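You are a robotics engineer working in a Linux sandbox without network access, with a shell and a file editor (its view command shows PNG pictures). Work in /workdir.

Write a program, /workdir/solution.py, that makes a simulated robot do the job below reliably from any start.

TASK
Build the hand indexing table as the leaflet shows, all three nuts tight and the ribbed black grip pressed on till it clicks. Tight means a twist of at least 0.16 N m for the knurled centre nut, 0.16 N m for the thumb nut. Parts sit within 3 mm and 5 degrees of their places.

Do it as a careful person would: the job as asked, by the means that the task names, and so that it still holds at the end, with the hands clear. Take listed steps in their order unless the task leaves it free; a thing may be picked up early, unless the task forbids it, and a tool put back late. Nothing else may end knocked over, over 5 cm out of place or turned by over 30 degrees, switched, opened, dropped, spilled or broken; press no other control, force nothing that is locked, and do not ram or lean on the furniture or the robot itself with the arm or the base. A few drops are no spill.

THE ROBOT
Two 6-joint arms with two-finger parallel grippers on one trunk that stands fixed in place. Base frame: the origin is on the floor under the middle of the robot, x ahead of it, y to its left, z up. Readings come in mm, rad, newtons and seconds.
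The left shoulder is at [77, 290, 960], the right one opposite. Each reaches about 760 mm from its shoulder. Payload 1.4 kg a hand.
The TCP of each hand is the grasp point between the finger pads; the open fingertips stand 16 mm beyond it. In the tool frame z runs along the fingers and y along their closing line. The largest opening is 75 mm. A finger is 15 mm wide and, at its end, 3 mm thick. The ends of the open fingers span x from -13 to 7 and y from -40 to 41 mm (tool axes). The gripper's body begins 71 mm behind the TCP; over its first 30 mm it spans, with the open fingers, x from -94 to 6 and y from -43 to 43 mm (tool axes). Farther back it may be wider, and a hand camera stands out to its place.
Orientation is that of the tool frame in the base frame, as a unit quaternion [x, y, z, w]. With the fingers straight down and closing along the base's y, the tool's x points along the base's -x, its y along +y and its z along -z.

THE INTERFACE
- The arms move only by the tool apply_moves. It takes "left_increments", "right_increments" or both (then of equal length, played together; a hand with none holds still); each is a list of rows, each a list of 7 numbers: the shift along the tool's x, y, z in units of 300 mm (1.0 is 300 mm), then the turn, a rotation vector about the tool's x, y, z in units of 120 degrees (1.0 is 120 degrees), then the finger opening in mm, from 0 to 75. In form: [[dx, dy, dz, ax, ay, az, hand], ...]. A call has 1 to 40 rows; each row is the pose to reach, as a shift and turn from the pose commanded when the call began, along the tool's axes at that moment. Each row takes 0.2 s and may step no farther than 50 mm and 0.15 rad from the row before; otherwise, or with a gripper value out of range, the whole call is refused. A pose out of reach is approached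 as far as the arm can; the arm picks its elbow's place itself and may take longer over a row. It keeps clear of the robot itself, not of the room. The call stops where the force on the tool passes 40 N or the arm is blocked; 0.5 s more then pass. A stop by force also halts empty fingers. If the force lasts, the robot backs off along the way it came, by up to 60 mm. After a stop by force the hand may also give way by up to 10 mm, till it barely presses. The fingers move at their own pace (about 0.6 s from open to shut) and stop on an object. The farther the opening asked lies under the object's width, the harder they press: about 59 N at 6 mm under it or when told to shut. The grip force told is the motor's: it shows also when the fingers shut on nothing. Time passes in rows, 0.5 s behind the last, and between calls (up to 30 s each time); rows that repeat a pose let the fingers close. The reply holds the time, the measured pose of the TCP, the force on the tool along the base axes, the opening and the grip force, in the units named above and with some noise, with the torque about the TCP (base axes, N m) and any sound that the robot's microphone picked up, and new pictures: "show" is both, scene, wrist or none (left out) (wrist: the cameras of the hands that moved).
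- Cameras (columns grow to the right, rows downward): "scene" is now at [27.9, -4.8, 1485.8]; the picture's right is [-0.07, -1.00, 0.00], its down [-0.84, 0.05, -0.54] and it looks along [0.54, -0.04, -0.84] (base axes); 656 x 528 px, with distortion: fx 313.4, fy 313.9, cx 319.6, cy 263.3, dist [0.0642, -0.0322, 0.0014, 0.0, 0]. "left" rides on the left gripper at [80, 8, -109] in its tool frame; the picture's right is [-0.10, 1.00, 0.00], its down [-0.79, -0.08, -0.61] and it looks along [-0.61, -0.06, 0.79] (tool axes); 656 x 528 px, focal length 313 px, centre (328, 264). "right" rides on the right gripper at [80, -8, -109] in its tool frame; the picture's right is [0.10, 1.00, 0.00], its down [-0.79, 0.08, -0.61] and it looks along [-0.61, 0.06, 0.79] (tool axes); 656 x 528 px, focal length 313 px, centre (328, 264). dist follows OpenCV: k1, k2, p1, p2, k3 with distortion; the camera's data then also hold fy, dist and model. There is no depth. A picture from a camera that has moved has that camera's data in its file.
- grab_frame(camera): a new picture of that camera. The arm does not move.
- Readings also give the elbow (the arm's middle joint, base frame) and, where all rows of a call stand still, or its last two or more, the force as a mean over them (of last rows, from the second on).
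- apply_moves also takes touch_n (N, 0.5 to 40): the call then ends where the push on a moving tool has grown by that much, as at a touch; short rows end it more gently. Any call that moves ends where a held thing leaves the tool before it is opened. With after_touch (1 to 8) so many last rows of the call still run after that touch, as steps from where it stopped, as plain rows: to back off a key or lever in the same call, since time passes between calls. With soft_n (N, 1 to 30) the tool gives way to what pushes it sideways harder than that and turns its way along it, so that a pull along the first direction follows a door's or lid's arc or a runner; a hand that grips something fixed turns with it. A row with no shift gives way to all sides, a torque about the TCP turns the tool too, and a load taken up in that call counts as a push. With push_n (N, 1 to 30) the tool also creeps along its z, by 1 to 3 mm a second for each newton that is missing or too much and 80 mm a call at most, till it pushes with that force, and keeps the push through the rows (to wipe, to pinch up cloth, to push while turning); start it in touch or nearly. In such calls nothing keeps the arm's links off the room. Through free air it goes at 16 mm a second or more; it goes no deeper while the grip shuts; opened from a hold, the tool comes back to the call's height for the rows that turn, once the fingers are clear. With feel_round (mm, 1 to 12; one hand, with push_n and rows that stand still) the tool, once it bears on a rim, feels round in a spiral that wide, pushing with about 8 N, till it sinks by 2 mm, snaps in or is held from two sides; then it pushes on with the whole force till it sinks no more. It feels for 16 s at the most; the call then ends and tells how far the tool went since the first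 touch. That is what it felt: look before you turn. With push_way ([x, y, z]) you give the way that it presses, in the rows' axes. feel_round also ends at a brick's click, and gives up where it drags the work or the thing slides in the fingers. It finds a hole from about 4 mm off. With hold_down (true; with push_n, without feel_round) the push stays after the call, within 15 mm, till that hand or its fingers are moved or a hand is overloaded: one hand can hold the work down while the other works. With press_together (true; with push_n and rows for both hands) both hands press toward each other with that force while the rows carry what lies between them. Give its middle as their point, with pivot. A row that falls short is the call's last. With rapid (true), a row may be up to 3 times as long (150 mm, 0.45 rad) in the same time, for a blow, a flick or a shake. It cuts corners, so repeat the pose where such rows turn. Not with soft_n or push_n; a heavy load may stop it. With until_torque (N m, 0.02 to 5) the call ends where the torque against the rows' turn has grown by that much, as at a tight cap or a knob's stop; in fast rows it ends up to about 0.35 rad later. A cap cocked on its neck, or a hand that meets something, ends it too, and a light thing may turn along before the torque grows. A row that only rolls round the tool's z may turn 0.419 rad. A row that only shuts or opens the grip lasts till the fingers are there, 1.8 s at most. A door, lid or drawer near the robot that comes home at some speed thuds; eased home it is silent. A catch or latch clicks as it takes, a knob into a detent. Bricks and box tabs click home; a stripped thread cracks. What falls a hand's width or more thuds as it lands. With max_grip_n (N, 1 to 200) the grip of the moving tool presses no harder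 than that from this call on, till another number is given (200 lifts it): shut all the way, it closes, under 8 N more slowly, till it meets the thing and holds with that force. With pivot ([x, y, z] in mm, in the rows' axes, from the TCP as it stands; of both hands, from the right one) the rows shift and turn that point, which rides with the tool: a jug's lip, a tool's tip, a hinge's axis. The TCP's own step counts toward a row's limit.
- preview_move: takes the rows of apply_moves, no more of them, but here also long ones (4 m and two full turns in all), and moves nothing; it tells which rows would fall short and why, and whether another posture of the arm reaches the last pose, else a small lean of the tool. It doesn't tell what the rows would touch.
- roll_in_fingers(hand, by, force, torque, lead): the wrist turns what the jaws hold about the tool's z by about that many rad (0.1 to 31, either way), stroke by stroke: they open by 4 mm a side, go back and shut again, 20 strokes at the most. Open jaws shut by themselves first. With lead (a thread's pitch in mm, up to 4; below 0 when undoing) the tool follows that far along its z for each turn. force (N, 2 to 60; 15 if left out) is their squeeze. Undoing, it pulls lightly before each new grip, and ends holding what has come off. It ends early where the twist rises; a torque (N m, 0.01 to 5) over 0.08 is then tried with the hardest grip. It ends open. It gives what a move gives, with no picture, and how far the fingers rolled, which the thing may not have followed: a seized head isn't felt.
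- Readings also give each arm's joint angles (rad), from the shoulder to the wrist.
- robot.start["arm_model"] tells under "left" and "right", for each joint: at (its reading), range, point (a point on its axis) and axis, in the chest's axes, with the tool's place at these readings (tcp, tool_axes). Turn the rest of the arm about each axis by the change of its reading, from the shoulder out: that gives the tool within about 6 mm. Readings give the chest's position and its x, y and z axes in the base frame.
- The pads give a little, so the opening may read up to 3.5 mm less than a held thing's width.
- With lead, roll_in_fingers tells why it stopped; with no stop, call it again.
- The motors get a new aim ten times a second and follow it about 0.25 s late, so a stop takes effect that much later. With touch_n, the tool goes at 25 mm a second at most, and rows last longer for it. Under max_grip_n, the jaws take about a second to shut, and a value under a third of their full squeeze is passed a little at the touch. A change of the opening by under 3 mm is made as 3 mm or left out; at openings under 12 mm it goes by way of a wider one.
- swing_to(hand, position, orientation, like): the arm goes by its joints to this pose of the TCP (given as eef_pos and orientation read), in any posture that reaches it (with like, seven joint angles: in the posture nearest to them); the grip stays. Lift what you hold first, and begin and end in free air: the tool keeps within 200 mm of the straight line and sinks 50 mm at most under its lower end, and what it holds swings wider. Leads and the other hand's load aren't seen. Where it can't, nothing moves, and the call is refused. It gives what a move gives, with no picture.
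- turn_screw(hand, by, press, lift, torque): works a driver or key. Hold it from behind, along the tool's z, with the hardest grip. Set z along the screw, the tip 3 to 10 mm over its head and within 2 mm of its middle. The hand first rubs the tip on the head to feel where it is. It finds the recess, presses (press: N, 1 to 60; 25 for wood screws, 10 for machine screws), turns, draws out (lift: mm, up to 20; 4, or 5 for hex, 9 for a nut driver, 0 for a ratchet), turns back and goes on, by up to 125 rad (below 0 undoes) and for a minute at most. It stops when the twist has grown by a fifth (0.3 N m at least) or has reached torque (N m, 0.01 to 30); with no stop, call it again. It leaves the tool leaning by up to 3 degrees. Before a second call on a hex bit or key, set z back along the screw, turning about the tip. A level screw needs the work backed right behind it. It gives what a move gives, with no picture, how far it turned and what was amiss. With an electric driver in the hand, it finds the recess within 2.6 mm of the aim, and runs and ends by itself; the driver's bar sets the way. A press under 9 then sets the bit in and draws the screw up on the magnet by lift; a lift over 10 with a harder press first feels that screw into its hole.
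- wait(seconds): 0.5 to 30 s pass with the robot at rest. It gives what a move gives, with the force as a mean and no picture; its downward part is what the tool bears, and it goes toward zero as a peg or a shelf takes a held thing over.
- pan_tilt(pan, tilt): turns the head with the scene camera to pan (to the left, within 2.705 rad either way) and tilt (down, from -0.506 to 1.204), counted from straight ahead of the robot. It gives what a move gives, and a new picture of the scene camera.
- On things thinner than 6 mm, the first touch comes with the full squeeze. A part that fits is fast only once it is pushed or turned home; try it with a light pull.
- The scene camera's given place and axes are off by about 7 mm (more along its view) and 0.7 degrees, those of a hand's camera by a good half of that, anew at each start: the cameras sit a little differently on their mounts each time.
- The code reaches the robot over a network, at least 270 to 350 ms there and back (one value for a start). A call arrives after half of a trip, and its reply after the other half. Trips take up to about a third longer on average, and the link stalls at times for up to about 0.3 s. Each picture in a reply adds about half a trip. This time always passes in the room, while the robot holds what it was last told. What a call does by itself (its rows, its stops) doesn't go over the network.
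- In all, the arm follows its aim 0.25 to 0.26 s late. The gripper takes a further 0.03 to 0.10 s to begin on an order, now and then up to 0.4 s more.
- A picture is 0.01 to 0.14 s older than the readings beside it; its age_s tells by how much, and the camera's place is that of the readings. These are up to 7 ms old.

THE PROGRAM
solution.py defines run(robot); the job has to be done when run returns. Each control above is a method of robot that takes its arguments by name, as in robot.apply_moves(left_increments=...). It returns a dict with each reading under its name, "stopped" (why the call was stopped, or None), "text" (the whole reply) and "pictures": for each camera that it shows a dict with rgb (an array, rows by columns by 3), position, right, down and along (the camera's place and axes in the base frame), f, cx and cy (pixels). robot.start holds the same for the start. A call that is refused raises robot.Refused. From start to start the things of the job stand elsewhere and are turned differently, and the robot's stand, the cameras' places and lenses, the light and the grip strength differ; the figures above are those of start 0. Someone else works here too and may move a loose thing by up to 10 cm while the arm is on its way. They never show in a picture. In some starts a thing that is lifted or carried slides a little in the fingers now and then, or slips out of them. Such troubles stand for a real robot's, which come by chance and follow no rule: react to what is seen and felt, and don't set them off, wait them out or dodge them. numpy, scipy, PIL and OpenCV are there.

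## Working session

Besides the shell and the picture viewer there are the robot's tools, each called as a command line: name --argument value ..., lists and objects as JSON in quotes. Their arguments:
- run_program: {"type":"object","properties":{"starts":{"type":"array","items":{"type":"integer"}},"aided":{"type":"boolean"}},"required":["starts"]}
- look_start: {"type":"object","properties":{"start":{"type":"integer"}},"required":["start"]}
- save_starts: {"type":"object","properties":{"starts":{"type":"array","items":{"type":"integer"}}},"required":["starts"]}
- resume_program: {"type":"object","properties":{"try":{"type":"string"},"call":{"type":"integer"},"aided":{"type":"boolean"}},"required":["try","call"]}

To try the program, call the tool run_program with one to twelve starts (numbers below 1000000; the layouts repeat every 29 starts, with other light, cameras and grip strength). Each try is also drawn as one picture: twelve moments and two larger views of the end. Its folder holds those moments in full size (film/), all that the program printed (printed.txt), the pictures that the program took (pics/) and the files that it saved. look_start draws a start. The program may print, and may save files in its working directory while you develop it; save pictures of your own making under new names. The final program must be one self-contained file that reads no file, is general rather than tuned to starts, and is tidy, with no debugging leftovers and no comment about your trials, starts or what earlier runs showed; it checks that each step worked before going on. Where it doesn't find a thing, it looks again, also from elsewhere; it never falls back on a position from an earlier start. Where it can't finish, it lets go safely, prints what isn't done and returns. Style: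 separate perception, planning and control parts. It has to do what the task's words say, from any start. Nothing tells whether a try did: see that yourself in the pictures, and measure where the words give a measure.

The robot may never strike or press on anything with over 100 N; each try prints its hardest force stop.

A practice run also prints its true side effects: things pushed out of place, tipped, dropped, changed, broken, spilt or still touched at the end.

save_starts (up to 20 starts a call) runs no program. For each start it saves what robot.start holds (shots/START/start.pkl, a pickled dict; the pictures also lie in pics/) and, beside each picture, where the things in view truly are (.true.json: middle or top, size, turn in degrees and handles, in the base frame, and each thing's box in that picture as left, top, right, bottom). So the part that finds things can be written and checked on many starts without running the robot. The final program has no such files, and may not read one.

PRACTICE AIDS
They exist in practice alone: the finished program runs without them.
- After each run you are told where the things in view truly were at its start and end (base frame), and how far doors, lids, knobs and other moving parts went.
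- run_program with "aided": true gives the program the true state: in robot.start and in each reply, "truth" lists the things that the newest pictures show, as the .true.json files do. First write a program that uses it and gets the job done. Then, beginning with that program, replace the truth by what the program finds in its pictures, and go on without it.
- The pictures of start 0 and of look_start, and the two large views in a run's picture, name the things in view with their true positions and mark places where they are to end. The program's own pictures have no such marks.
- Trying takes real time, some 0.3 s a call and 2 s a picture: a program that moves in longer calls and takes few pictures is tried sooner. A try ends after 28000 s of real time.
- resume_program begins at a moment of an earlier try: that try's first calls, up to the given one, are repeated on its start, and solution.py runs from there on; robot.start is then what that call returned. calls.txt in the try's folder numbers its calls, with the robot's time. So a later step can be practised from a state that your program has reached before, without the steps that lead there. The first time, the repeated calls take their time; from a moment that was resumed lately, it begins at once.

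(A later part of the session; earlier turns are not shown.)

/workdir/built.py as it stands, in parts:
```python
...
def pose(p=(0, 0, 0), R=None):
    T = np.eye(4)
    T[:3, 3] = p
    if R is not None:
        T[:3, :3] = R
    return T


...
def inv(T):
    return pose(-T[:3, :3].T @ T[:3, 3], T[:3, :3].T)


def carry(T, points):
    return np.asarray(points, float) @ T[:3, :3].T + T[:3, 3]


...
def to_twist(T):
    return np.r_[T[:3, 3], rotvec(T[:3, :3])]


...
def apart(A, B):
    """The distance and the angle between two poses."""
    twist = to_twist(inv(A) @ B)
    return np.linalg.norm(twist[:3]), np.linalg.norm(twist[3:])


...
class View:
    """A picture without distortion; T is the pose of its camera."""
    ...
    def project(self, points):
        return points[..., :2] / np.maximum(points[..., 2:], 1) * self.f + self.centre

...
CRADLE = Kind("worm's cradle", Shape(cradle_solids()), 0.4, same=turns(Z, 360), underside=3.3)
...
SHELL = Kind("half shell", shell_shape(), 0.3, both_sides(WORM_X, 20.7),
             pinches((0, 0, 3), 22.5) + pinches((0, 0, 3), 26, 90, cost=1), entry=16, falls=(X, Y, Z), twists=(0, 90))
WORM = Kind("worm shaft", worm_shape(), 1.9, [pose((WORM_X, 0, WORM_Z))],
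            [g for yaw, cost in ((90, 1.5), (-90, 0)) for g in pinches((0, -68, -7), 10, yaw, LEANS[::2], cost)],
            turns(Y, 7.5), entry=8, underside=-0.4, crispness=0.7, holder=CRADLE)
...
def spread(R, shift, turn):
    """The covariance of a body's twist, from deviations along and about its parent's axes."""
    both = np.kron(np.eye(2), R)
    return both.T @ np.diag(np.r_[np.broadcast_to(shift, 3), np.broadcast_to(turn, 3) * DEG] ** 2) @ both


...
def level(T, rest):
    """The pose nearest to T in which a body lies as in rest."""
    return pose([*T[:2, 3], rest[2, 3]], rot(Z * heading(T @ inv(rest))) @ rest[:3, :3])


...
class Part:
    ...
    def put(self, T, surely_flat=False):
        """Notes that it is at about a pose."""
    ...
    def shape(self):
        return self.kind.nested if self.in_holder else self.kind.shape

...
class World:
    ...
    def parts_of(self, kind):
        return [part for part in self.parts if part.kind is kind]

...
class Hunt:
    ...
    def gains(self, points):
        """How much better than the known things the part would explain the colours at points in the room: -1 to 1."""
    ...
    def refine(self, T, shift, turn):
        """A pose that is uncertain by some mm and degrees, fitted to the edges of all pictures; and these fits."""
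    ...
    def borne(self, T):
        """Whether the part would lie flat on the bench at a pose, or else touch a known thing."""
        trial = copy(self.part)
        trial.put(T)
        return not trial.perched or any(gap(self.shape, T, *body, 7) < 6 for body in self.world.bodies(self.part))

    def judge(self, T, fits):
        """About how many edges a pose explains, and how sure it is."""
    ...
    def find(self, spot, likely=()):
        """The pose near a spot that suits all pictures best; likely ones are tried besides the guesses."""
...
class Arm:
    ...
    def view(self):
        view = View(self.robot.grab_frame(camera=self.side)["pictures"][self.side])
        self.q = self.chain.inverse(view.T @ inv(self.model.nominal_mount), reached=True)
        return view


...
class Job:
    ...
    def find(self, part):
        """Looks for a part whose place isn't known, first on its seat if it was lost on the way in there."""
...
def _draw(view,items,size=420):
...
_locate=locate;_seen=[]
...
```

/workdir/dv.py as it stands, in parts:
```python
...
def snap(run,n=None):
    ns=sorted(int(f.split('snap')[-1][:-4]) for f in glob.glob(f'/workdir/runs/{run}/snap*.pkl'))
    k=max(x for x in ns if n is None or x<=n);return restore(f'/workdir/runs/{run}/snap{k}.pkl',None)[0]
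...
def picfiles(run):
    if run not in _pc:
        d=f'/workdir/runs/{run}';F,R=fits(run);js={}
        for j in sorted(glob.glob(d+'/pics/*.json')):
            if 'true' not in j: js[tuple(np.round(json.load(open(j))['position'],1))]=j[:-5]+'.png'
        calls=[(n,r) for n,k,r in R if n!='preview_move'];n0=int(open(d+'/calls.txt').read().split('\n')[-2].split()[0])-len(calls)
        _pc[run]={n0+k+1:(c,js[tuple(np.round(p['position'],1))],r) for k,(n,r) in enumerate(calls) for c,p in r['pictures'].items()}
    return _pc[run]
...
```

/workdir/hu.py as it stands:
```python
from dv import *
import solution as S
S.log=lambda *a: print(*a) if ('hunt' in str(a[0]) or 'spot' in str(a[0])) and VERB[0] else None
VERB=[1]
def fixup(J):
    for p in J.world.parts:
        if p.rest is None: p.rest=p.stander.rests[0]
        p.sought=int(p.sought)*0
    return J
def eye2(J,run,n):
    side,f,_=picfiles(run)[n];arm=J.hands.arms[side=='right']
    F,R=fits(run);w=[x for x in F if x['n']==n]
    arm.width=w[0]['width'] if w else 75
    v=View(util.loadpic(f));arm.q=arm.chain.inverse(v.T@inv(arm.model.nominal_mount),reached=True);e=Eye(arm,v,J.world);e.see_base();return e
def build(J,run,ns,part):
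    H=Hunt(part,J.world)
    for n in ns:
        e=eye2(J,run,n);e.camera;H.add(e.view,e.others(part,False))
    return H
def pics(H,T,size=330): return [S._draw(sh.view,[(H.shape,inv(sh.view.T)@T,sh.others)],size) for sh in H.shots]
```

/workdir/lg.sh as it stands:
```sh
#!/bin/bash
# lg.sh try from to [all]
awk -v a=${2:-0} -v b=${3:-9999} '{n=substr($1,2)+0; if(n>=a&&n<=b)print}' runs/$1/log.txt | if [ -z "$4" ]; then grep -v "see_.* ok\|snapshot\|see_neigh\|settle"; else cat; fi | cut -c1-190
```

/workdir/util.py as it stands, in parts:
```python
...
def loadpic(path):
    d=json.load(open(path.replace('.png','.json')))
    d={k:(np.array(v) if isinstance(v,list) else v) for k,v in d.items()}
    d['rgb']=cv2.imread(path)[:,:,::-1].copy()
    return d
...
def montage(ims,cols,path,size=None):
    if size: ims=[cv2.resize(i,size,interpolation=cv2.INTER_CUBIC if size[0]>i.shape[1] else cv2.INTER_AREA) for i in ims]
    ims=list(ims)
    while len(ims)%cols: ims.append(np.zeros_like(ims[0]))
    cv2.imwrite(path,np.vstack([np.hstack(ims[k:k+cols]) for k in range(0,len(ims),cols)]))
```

View /workdir/m1.png

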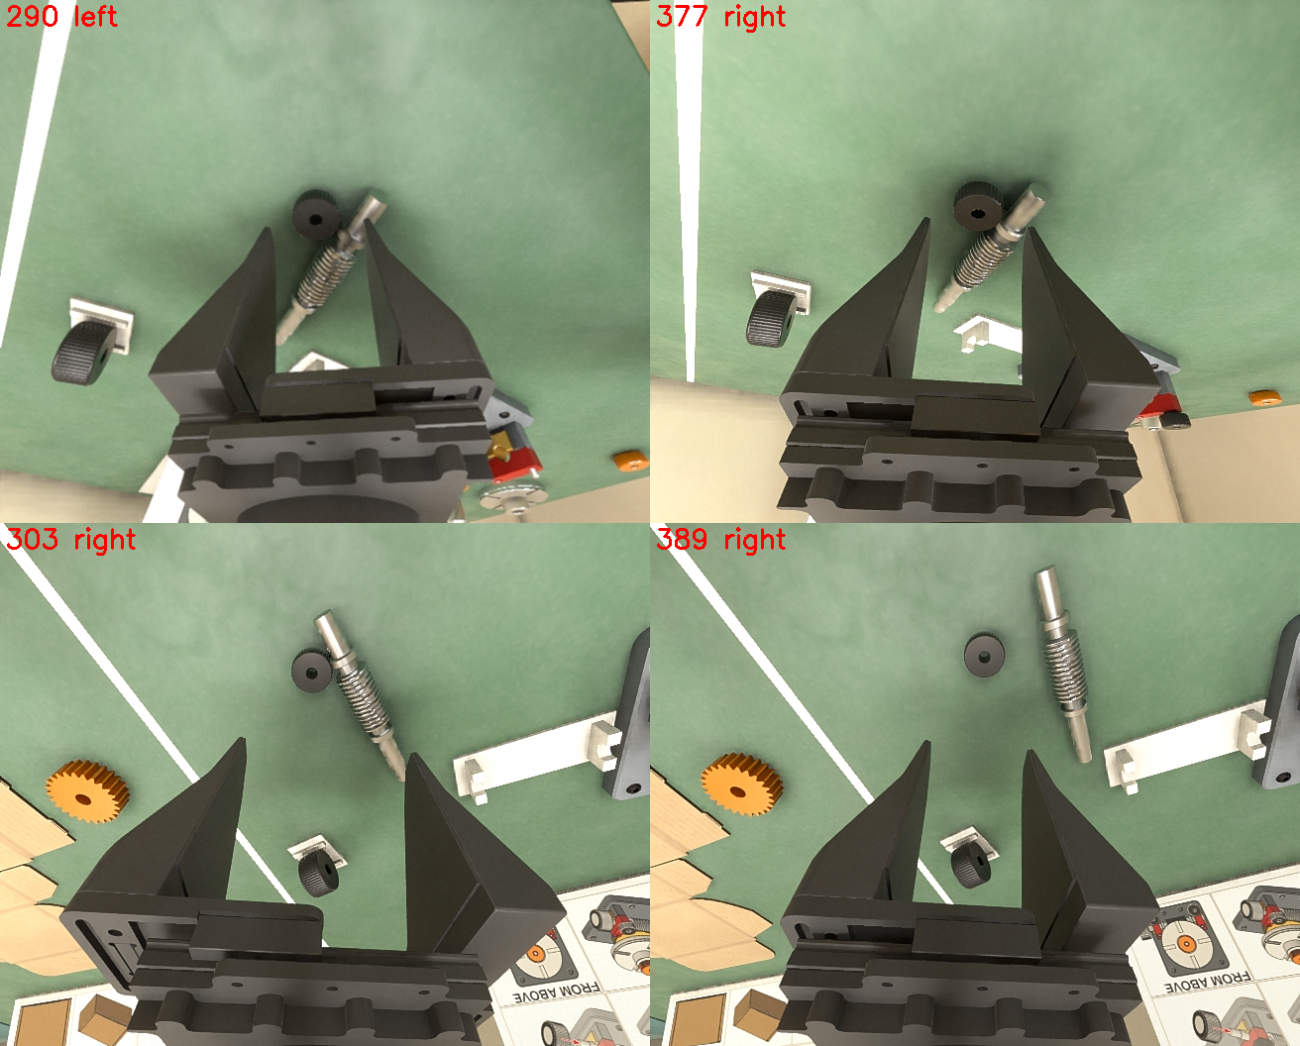

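View /workdir/m2.png

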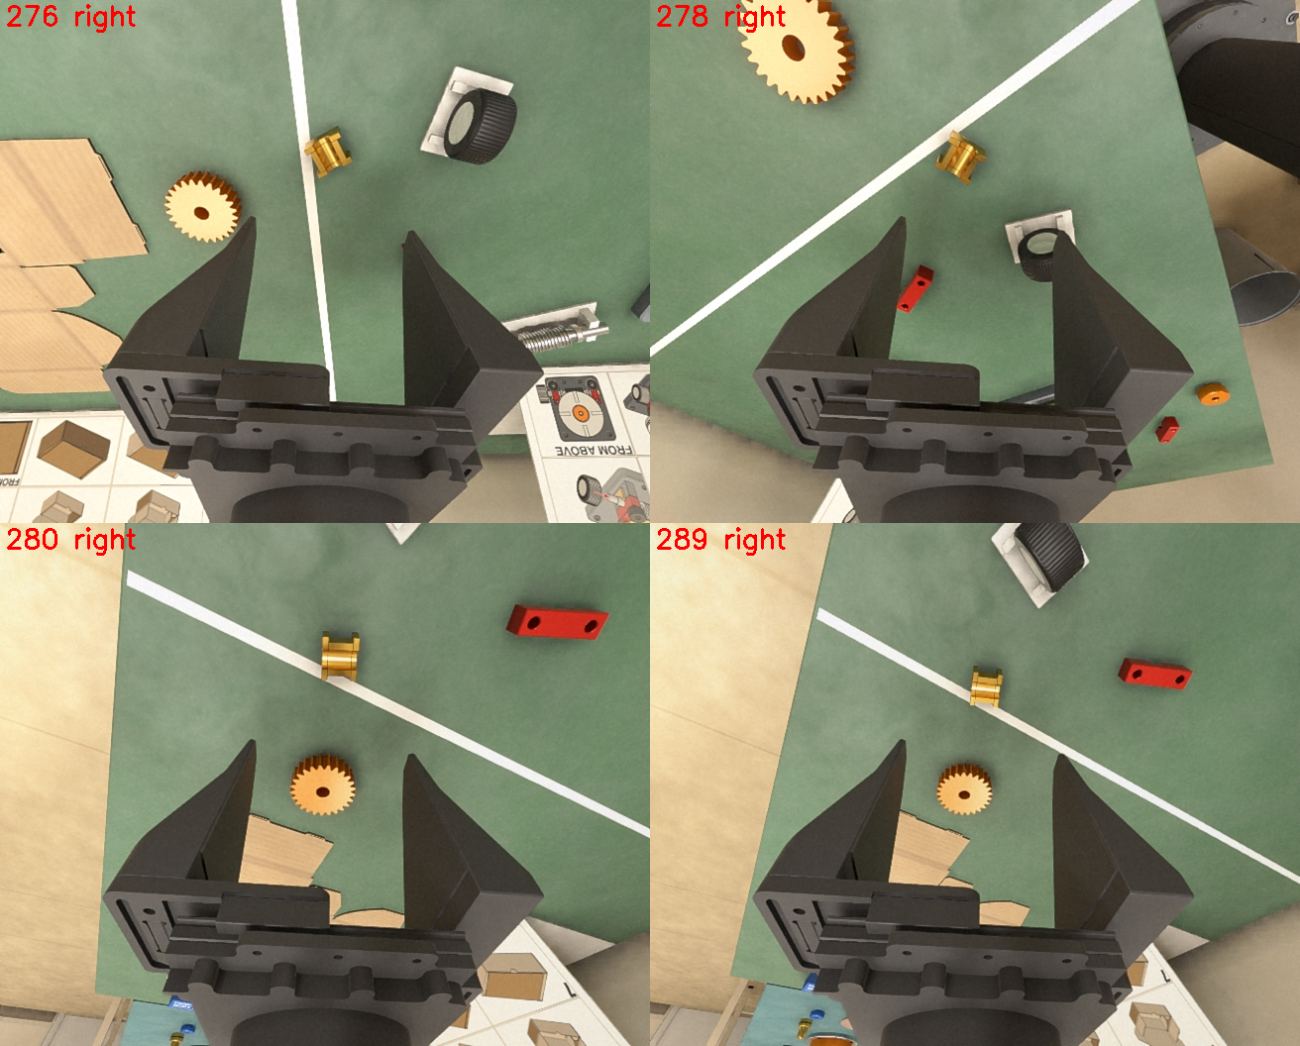

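View /workdir/m3.png

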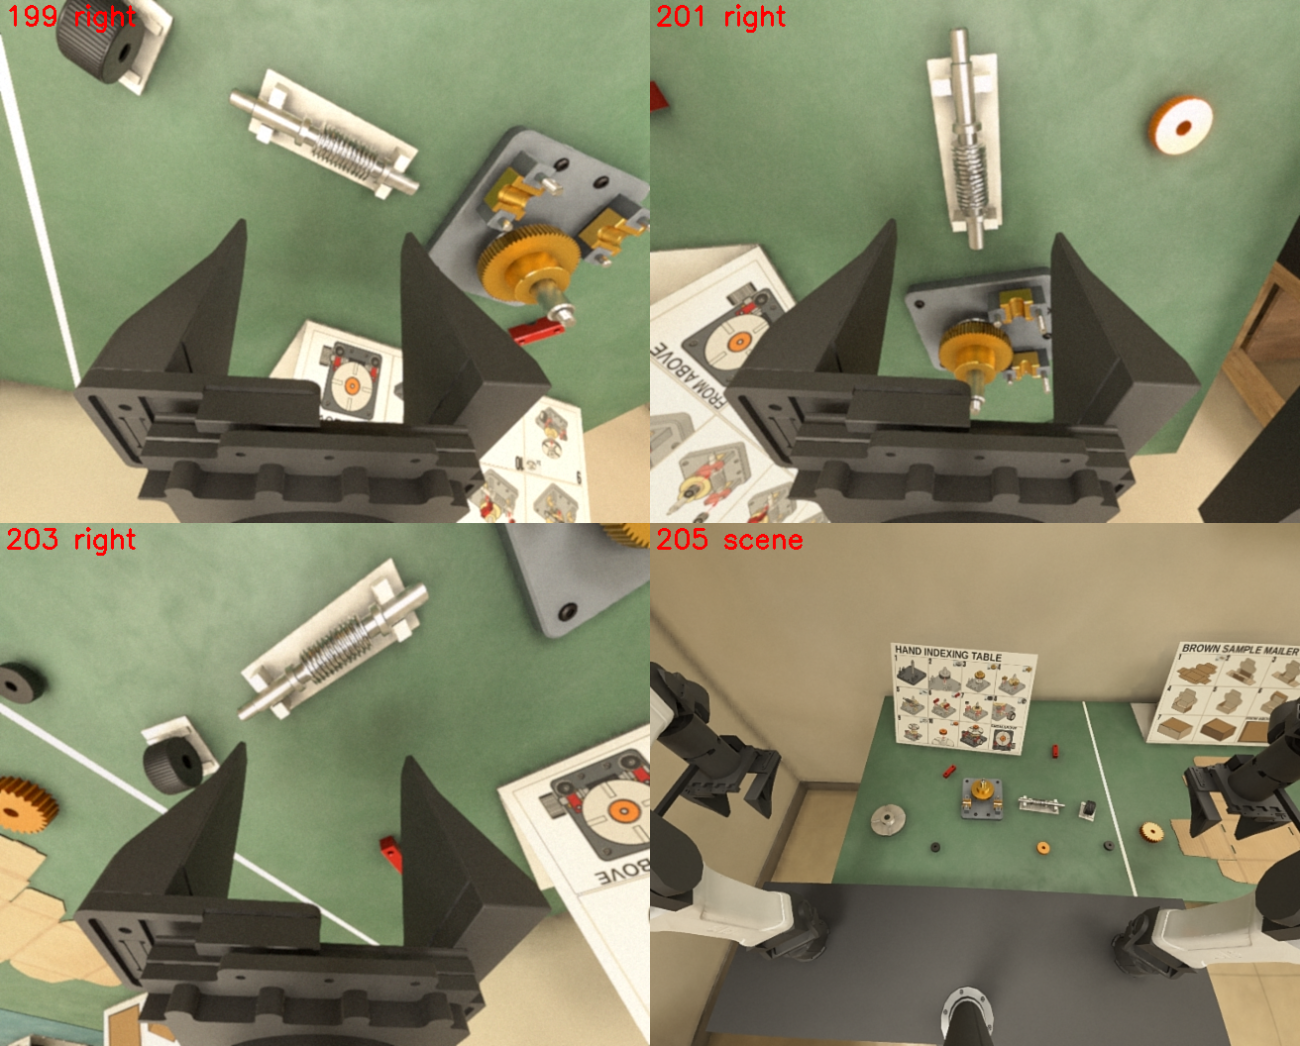

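```bash
cd /workdir; export OMP_NUM_THREADS=1 OPENBLAS_NUM_THREADS=1; cat > t33.py <<'E'
from hu import *
np.set_printoptions(suppress=True,precision=2,linewidth=200)
run='036_start116';J=snap(run,276);W=J.world
p=[p for p in W.parts if p.kind is SHELL and p.T is None][0]
H=build(J,run,[276,278,280],p)
f=H.find(np.array([425,-346,756.]),[p.last]);t=copy(p);t.put(f.T);print(f.sureness,t.perched,carry(f.T,p.shape.middle),t.rest.down,apart(level(t.T,t.rest.T)@pose(p.shape.middle),t.T@pose(p.shape.middle)))
for sh in H.shots:
    g=S._locate(sh.view,p.shape,inv(sh.view.T)@f.T,spread(np.eye(3),3,3),sh.others);print(carry(sh.view.T@g.T,p.shape.middle),g.support)
run='036_start117';J=snap(run,199);W=J.world
p=[p for p in W.parts if p.kind is WORM][0];c=W.parts_of(CRADLE)[0]
H=build(J,run,[199,201,203],p)
T,fs=H.refine(c.T,8,10);T,fs=H.refine(H.refine(T,2,6)[0],.7,2);print([f.support for f in fs],H.gains(carry(T,H.points)).mean(),H.judge(T,fs),H.borne(T),to_twist(inv(c.T)@T))
f=H.find(carry(c.T,p.shape.middle),[c.T,p.last]);print(f.sureness,to_twist(inv(c.T)@f.T))
montage(pics(H,f.T),3,'m.png',(400,400))
E
python3 t33.py
```

```text
   hunt [ 425. -346.  756.] 58 [([291.48, 0.54], [0.52, 0.47, 0.55]), ([181.36, 0.39], [0.37, 0.36, 0.42]), ([95.31, 0.33], [0.38, 0.2, 0.28])]
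0.5358124903444663 False [ 429.2  -346.06  745.06] [-0. -0. -1.] (np.float64(0.0), np.float64(0.0))
[ 429.91 -345.75  744.17] 0.5217888629208411
[ 429.68 -344.55  743.8 ] 0.4731900651729715
[ 428.55 -347.56  745.16] 0.5759534981958888
[np.float64(0.2651010807261918), np.float64(0.2506143097248746), np.float64(0.26482407331255914)] 0.03487190985143143 (np.float64(5.269991599263382), np.float64(0.08723501809485135)) True [-4.69  7.78 -0.6   0.04  0.15  0.01]
   hunt [ 437. -199.  760.] 17 [([8.97, 0.17], [0.25, 0.14, 0.17]), ([7.09, 0.1], [0.25, 0.24, 0.27]), ([3.31, 0.16], [0.21, 0.15, 0.13])]
0.17304586765812813 [-7.42 25.33 35.86  1.73  0.48  1.54]
```

```bash
cd /workdir; export OMP_NUM_THREADS=1 OPENBLAS_NUM_THREADS=1; cat > t33.py <<'E'
from hu import *
np.set_printoptions(suppress=True,precision=2,linewidth=200)
run='036_start117';J=snap(run,199);W=J.world
p=[p for p in W.parts if p.kind is WORM][0];c=W.parts_of(CRADLE)[0]
H=build(J,run,[199,201,203],p)
T,fs=H.refine(c.T,8,10);T,fs=H.refine(H.refine(T,2,6)[0],.7,2);print([f.support for f in fs],H.gains(carry(T,H.points)).mean(),H.judge(T,fs),H.borne(T),to_twist(inv(c.T)@T))
ims=[S._draw(sh.view,[(H.shape,inv(sh.view.T)@T,sh.others),(CRADLE.shape,inv(sh.view.T)@c.T,[])],430) for sh in H.shots]
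for sh in H.shots:
    px=sh.view.project(carry(inv(sh.view.T),c.T[:3,3])).astype(int);g=np.clip(128+127*sh.gain,0,255).astype(np.uint8)
    g=cv2.copyMakeBorder(g,140,140,140,140,0)[px[1]:px[1]+280,px[0]:px[0]+280];ims.append(cv2.cvtColor(g[::-1,::-1].copy(),cv2.COLOR_GRAY2BGR))
montage(ims,3,'m.png',(430,430))
E
python3 t33.py;./lg.sh 036_start117 196 204 all
```

```text
[np.float64(0.2651010807261918), np.float64(0.2506143097248746), np.float64(0.26482407331255914)] 0.03487190985143143 (np.float64(5.269991599263382), np.float64(0.08723501809485135)) True [-4.69  7.78 -0.6   0.04  0.15  0.01]
[196] snapshot find
[197]   travel right 1 off 4.6
[199] see_base right base ok sup [0.49] n 1311 d [ 0.56 -0.9   0.47  0.2   0.05 -0.09] cam moved [-0.47  1.26 -0.  ] 0.3s
[199] see_part right hand grip+ ok sup [0.56 0.56] n 408 d [ 2.    1.53 -1.82 -0.56 -0.1  -0.8 ] cam moved [-0.04 -0.06  0.1 ] 0.3s
[199] see_part right worm's cradle ok sup [0.59 0.59] n 702 d [ 2.05  1.12  0.45  0.31  0.03 -0.71] cam moved [ 0.01 -0.08 -0.09] 0.3s
[200]   travel right 1 off 3.8
[201] see_base right base ok sup [0.52] n 857 d [-0.62  0.93  0.16  0.1   0.08  0.01] cam moved [ 0.34 -0.55  0.11] 0.3s
[201] see_part right centre nut ok sup [0.69] n 168 d [ 1.03  0.16 -0.09  0.4   0.49 -2.  ] cam moved [-0.18  0.13  0.08] 0.2s
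[201] see_part right worm's cradle ok sup [0.55 0.38] n 596 d [-0.5   0.11  0.13 -0.18 -0.14  0.16] cam moved [-0.05  0.07  0.04] 0.3s
[202]   travel right 1 off 5.0
[203] see_base right base ok sup [0.57] n 296 d [ 0.89 -2.39 -0.3   0.04  0.02 -0.09] cam moved [-0.76  2.25  0.31] 0.1s
[203] see_part right hand grip+ ok sup [0.6 0.6] n 519 d [ 3.6  -1.98 -2.33 -0.77  0.33 -0.52] cam moved [-0.44 -0.2   0.31] 0.3s
[203] see_part right worm's cradle ok sup [0.59 0.59] n 701 d [ 0.98  0.03  0.55 -0.07 -0.02 -0.19] cam moved [ 0.03  0.07 -0.09] 0.3s
[204]   travel right 1 off 3.3
```

View /workdir/m.png

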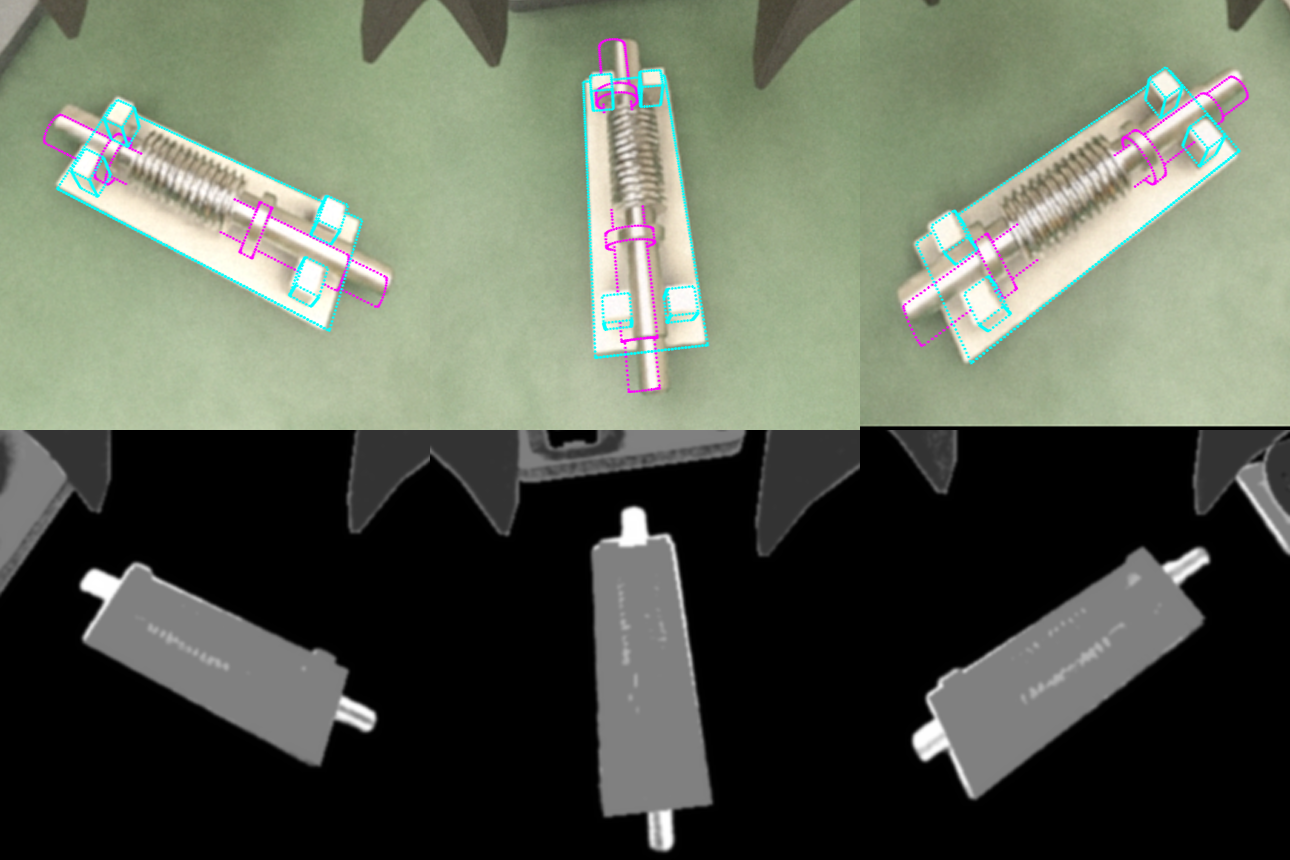

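```bash
cd /workdir; grep -h "DROP.*centre" runs/036_*/log.txt; for s in 112 113 114 115 119 120 122; do echo $s; grep "DROP.*centre\|FOUND centre" runs/036_start$s/log.txt; done; ./lg.sh 036_start118 530 568 | cut -c1-150; ./lg.sh 036_start123 400 425 | cut -c1-150; ls runs/036_start115 | grep -v "^o[0-9]\|snap"; ls runs/036_start115/film
```

```text
[542] DROP at lift centre nut tilt 34
[557] DROP in travel centre nut row 7 at [341.  93. 807.]
[496] DROP at lift centre nut tilt 42
[835] DROP at lift centre nut tilt 26
[488] DROP in travel centre nut row 2 at [348.  14. 808.]
[640] DROP at lift centre nut tilt 30
112
[542] DROP at lift centre nut tilt 34
[553]    FOUND centre nut 0.55 [425.  88. 747.] down [0. 0. 1.]  tilt 3
[575]    FOUND centre nut 0.62 [370.   8. 756.] down [1. 0. 0.]  tilt 161
[596]    FOUND centre nut 0.81 [378.   8. 747.] down [-0. -0. -1.]  tilt 2
113
[54]    FOUND centre nut 0.82 [233.  82. 747.] down [-0. -0. -1.]  tilt 1
[557] DROP in travel centre nut row 7 at [341.  93. 807.]
[568]    FOUND centre nut 0.83 [308.  83. 747.] down [-0. -0. -1.]  tilt 1
114
[496] DROP at lift centre nut tilt 42
[507]    FOUND centre nut 0.83 [311. -96. 747.] down [-0. -0. -1.]  tilt 1
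115
[230]    FOUND centre nut 0.84 [252. -38. 747.] down [-0. -0. -1.]  tilt 3
[552]    FOUND centre nut 0.85 [252. -38. 747.] down [-0. -0. -1.]  tilt 3
[591]    FOUND centre nut 0.85 [252. -38. 747.] down [-0. -0. -1.]  tilt 2
[735]    FOUND centre nut 0.85 [252. -38. 747.] down [-0. -0. -1.]  tilt 3
[767]    FOUND centre nut 0.81 [252. -38. 747.] down [-0. -0. -1.]  tilt 2
[835] DROP at lift centre nut tilt 26
119
[488] DROP in travel centre nut row 2 at [348.  14. 808.]
[501]    FOUND centre nut 0.83 [325.  -1. 747.] down [-0. -0. -1.]  tilt 2
120
[805]    FOUND centre nut 0.65 [548. 120. 841.] down [-0. -0. -1.] perched tilt 1
122
[640] DROP at lift centre nut tilt 30
[532]    seat thumb nut -1.0629256773811768
[533]   travel left 1 off 1.4
[534]   travel right 1 off 1.5
[535] == hand grip right final lean 8 t 1466.6
[539]    gripped 38.7 45.6 room 6.0
[542]   travel right 2 off 2.9
[549]    feed 0 depth -0.7 aside [-1.1  0.   0.7] f 0.50 off 0.0
[557] apply_moves {'stopped': 'stopped in row 13 (right hand): the arm was blocked (hand on something outside); the commanded pose is now the measured
[559]    pull -0.044746546309951896
[564] see_seated right hand grip NO sup [0.1  0.09 0.08 0.17] n 328 d [ 5.45 -4.9   2.64 -1.84  0.73 -1.75] cam moved [0. 0. 0.] 0.3s
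[564]    seat hand grip None
[565]   travel right 1 off 49.9
[565] TROUBLE the right hand is held off its way
[567] TROUBLE there is no room to turn it
[567] TROUBLE there is no room to turn it
[567] TROUBLE there is no room to turn it
[567] TROUBLE there is no room to turn it
[567] TROUBLE there is no room to turn it
[567] TROUBLE there is no room to turn it
[567] TROUBLE there is no room to turn it
[567] TROUBLE there is no room to turn it
[567] TROUBLE there is no room to turn it
[568]   travel right 1 off 2.9
[400] see_part right grip's stand NO sup [0.56] n 409 d [ 0.04 -1.13  1.41 -0.01  0.09 -0.33] cam moved [0. 0. 0.] 0.3s
[400] see_part right grip's stand NO sup [0.56] n 409 d [ 0.04 -1.13  1.41 -0.01  0.09 -0.33] cam moved [0. 0. 0.] 0.1s
[400]    hunt [ 492. -213.  762.] 45 [([320.46, 0.66], [0.68, 0.63, 0.64]), ([187.89, 0.27], [0.43, 0.5, 0.46]), ([80.09, 0.25], [0.58, 0.31, 0.32])]
[400]    FOUND hand grip 0.66 [ 496. -222.  751.] down [-0. -1. -0.]  tilt 2
[401]   travel right 1 off 1.8
[402]   travel left 2 off 1.4
[403] == hand grip left STAGE lean 46 t 1075.1
[408]    gripped 39.1 39.7 room 6.0
[410] TROUBLE there is no free way for the left arm
[413]   travel left 2 off 2.5
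[419]   travel left 1 off 1.1
[421]   travel left 1 off 3.4
[423]   travel left 1 off 3.6
[424]   travel right 1 off 3.3
[425]    spot 0.86 [300.  24. 759.]
[425]    spot 0.25 [413.  58. 792.]
[425]    hunt [300.  24. 759.] 55 [([364.91, 0.74], [0.75, 0.72, 0.7]), ([238.68, 0.31], [0.58, 0.55, 0.53]), ([108.16, 0.3], [0.63, 0.46, 0.47])]
[425]    FOUND hand grip 0.74 [302.  22. 751.] down [-0. -1. -0.]  tilt 3
calls.txt
dbg.pkl
film
film.png
log.txt
pics
printed.txt
solution.py
00_0s.png
01_66s.png
02_179s.png
03_323s.png
04_613s.png
05_984s.png
06_1363s.png
07_1695s.png
08_2321s.png
09_2775s.png
10_3047s.png
11_3221s.png
```

```bash
cd /workdir; grep -n "centre nut" runs/036_start115/log.txt | cut -c1-150 | head -70; tail -3 runs/036_start115/printed.txt
```

```text
45:[35] see_part right centre nut ok sup [0.61 0.6 ] n 135 d [ 0.53  2.97 -2.14  0.09 -0.   -1.29] cam moved [-0.07 -0.11  0.34] 0.1s
56:[40] see_part left centre nut ok sup [0.8] n 168 d [ 0.05 -2.88 -1.29 -0.3  -0.   -2.52] cam moved [-0.02 -0.06  0.24] 0.1s
74:[46] see_part left centre nut ok sup [0.81] n 168 d [-0.17  0.33 -0.75 -0.21  0.06  0.5 ] cam moved [-0.04 -0.05  0.11] 0.1s
82:[51] see_part right centre nut ok sup [0.81] n 139 d [-0.15  0.53 -0.09 -0.23 -0.18 -0.15] cam moved [ 0.08 -0.13  0.18] 0.1s
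108:[63] see_part left centre nut ok sup [0.79] n 168 d [ 0.21 -0.51 -0.62 -0.28  0.02 -1.55] cam moved [-0.03 -0.07  0.12] 0.1s
118:[68] see_part right centre nut ok sup [0.8] n 166 d [ 0.1   0.36 -0.37 -0.13 -0.17  0.47] cam moved [ 0.05 -0.04  0.1 ] 0.1s
141:[85] see_part left centre nut NO sup [0.79] n 166 d [-0.03 -0.18 -0.91 -0.32  0.07  1.29] cam moved [0. 0. 0.] 0.0s
149:[89] see_part left centre nut ok sup [0.79 0.79] n 168 d [-0.21 -0.13 -1.16 -0.27  0.14 -1.25] cam moved [-0.04 -0.04  0.1 ] 0.1s
278:[166] see_part right centre nut NO sup [0.73] n 168 d [ 0.16  0.27  0.09  0.14  0.5  -1.84] cam moved [0. 0. 0.] 0.1s
354:[209] see_part left centre nut NO sup [0.79] n 168 d [-0.   -0.28 -1.   -0.31  0.08 -0.81] cam moved [0. 0. 0.] 0.1s
355:[209] see_part left centre nut NO sup [0.79] n 168 d [-0.   -0.28 -1.   -0.31  0.08 -0.81] cam moved [0. 0. 0.] 0.1s
398:[230]    FOUND centre nut 0.84 [252. -38. 747.] down [-0. -0. -1.]  tilt 3
520:[336] see_part right centre nut ok sup [0.8 0.8] n 166 d [ 1.02  0.14 -0.38 -0.14 -0.4   0.7 ] cam moved [-0.1  -0.01  0.01] 0.1s
729:[539] see_part left centre nut NO sup [0.81] n 166 d [-0.06  0.25 -0.72  0.3  -0.13  0.43] cam moved [0. 0. 0.] 0.2s
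730:[539] see_part left centre nut NO sup [0.81] n 166 d [-0.06  0.25 -0.72  0.3  -0.13  0.43] cam moved [0. 0. 0.] 0.1s
755:[552]    FOUND centre nut 0.85 [252. -38. 747.] down [-0. -0. -1.]  tilt 3
761:[555] see_part left centre nut ok sup [0.76 0.76] n 168 d [ 0.86  0.9  -0.96 -0.19  0.2  -0.58] cam moved [-0.02 -0.04  0.1 ] 0.1s
770:[561] see_part left centre nut ok sup [0.74 0.74] n 166 d [-0.37 -0.05 -1.25 -0.06  0.33  1.54] cam moved [-0.03 -0.03  0.08] 0.1s
785:[578] see_part left centre nut NO sup [0.82] n 166 d [ 0.55  0.01 -0.6  -0.21  0.13  2.45] cam moved [0. 0. 0.] 0.2s
786:[578] see_part left centre nut NO sup [0.82] n 166 d [ 0.55  0.01 -0.6  -0.21  0.13  2.45] cam moved [0. 0. 0.] 0.1s
811:[591]    FOUND centre nut 0.85 [252. -38. 747.] down [-0. -0. -1.]  tilt 2
816:[593] see_part right centre nut ok sup [0.64 0.64] n 168 d [-0.4   0.38  0.19  0.03  0.19  2.07] cam moved [-0.    0.   -0.08] 0.1s
831:[608] see_part right centre nut ok sup [0.71 0.72] n 166 d [ 1.89  1.74  0.04  0.43  0.15 -0.69] cam moved [-0.1   0.13  0.06] 0.2s
834:[610] see_part right centre nut ok sup [0.62 0.62] n 166 d [ 1.59  0.57  0.54  0.28  0.24 -1.16] cam moved [-0.1   0.09  0.  ] 0.2s
844:[614] see_part right centre nut ok sup [0.65 0.66] n 166 d [ 1.27  2.35 -0.46  0.22  0.19 -1.76] cam moved [-0.05  0.04  0.06] 0.1s
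944:[722] see_part left centre nut NO sup [0.8] n 168 d [-0.56 -0.16 -0.18 -0.07  0.35 -0.89] cam moved [0. 0. 0.] 0.2s
945:[722] see_part left centre nut NO sup [0.8] n 168 d [-0.56 -0.16 -0.18 -0.07  0.35 -0.89] cam moved [0. 0. 0.] 0.1s
970:[735]    FOUND centre nut 0.85 [252. -38. 747.] down [-0. -0. -1.]  tilt 3
976:[738] see_part left centre nut ok sup [0.8 0.8] n 168 d [ 0.92 -3.24 -0.26 -0.16  0.25 -1.23] cam moved [-0.05 -0.02  0.01] 0.1s
991:[754] see_part left centre nut NO sup [0.79] n 166 d [ 0.36  0.48 -1.08  0.1  -0.29 -0.41] cam moved [0. 0. 0.] 0.2s
992:[754] see_part left centre nut NO sup [0.79] n 166 d [ 0.36  0.48 -1.08  0.1  -0.29 -0.41] cam moved [0. 0. 0.] 0.1s
1017:[767]    FOUND centre nut 0.81 [252. -38. 747.] down [-0. -0. -1.]  tilt 2
1022:[769] see_part right centre nut NO sup [0.81] n 162 d [0.12 0.59 0.45 0.03 0.01 5.26] cam moved [0. 0. 0.] 0.1s
1093:[828] see_part right centre nut ok sup [0.7  0.72] n 164 d [-1.85 -2.02  0.77  0.39 -0.04 -6.52] cam moved [-0.    0.17  0.02] 0.2s
1094:[828] == centre nut right final lean 0 t 2709.9
1097:[830] see_part right centre nut ok sup [0.56 0.57] n 166 d [ -1.76  -1.07  -0.73   0.22   0.16 -14.39] cam moved [-0.06  0.06  0.07] 0.2s
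1099:[835] DROP at lift centre nut tilt 26
1175:[911] TROUBLE the centre nut isn't to be found
1256:[990] TROUBLE the centre nut isn't to be found
centre nut: it is gone
centre nut: given up
Not fitted: centre nut
```

```bash
cd /workdir; export OMP_NUM_THREADS=1 OPENBLAS_NUM_THREADS=1; cat > t34.py <<'E'
from hu import *
run='036_start115';pf=picfiles(run);ims=[]
for n in (209,539,769):
    v=View(util.loadpic(pf[n][1]));ims.append(v.rgb[:,:,::-1].copy())
for n in (209,539,769):
    v=View(util.loadpic(pf[n][1]));c=v.colours;ims.append((255*np.dstack([c[...,1],c[...,0],c[...,7]])).astype(np.uint8))
montage(ims,3,'m.png',(433,349))
E
python3 t34.py
```

```text
(no output)
```

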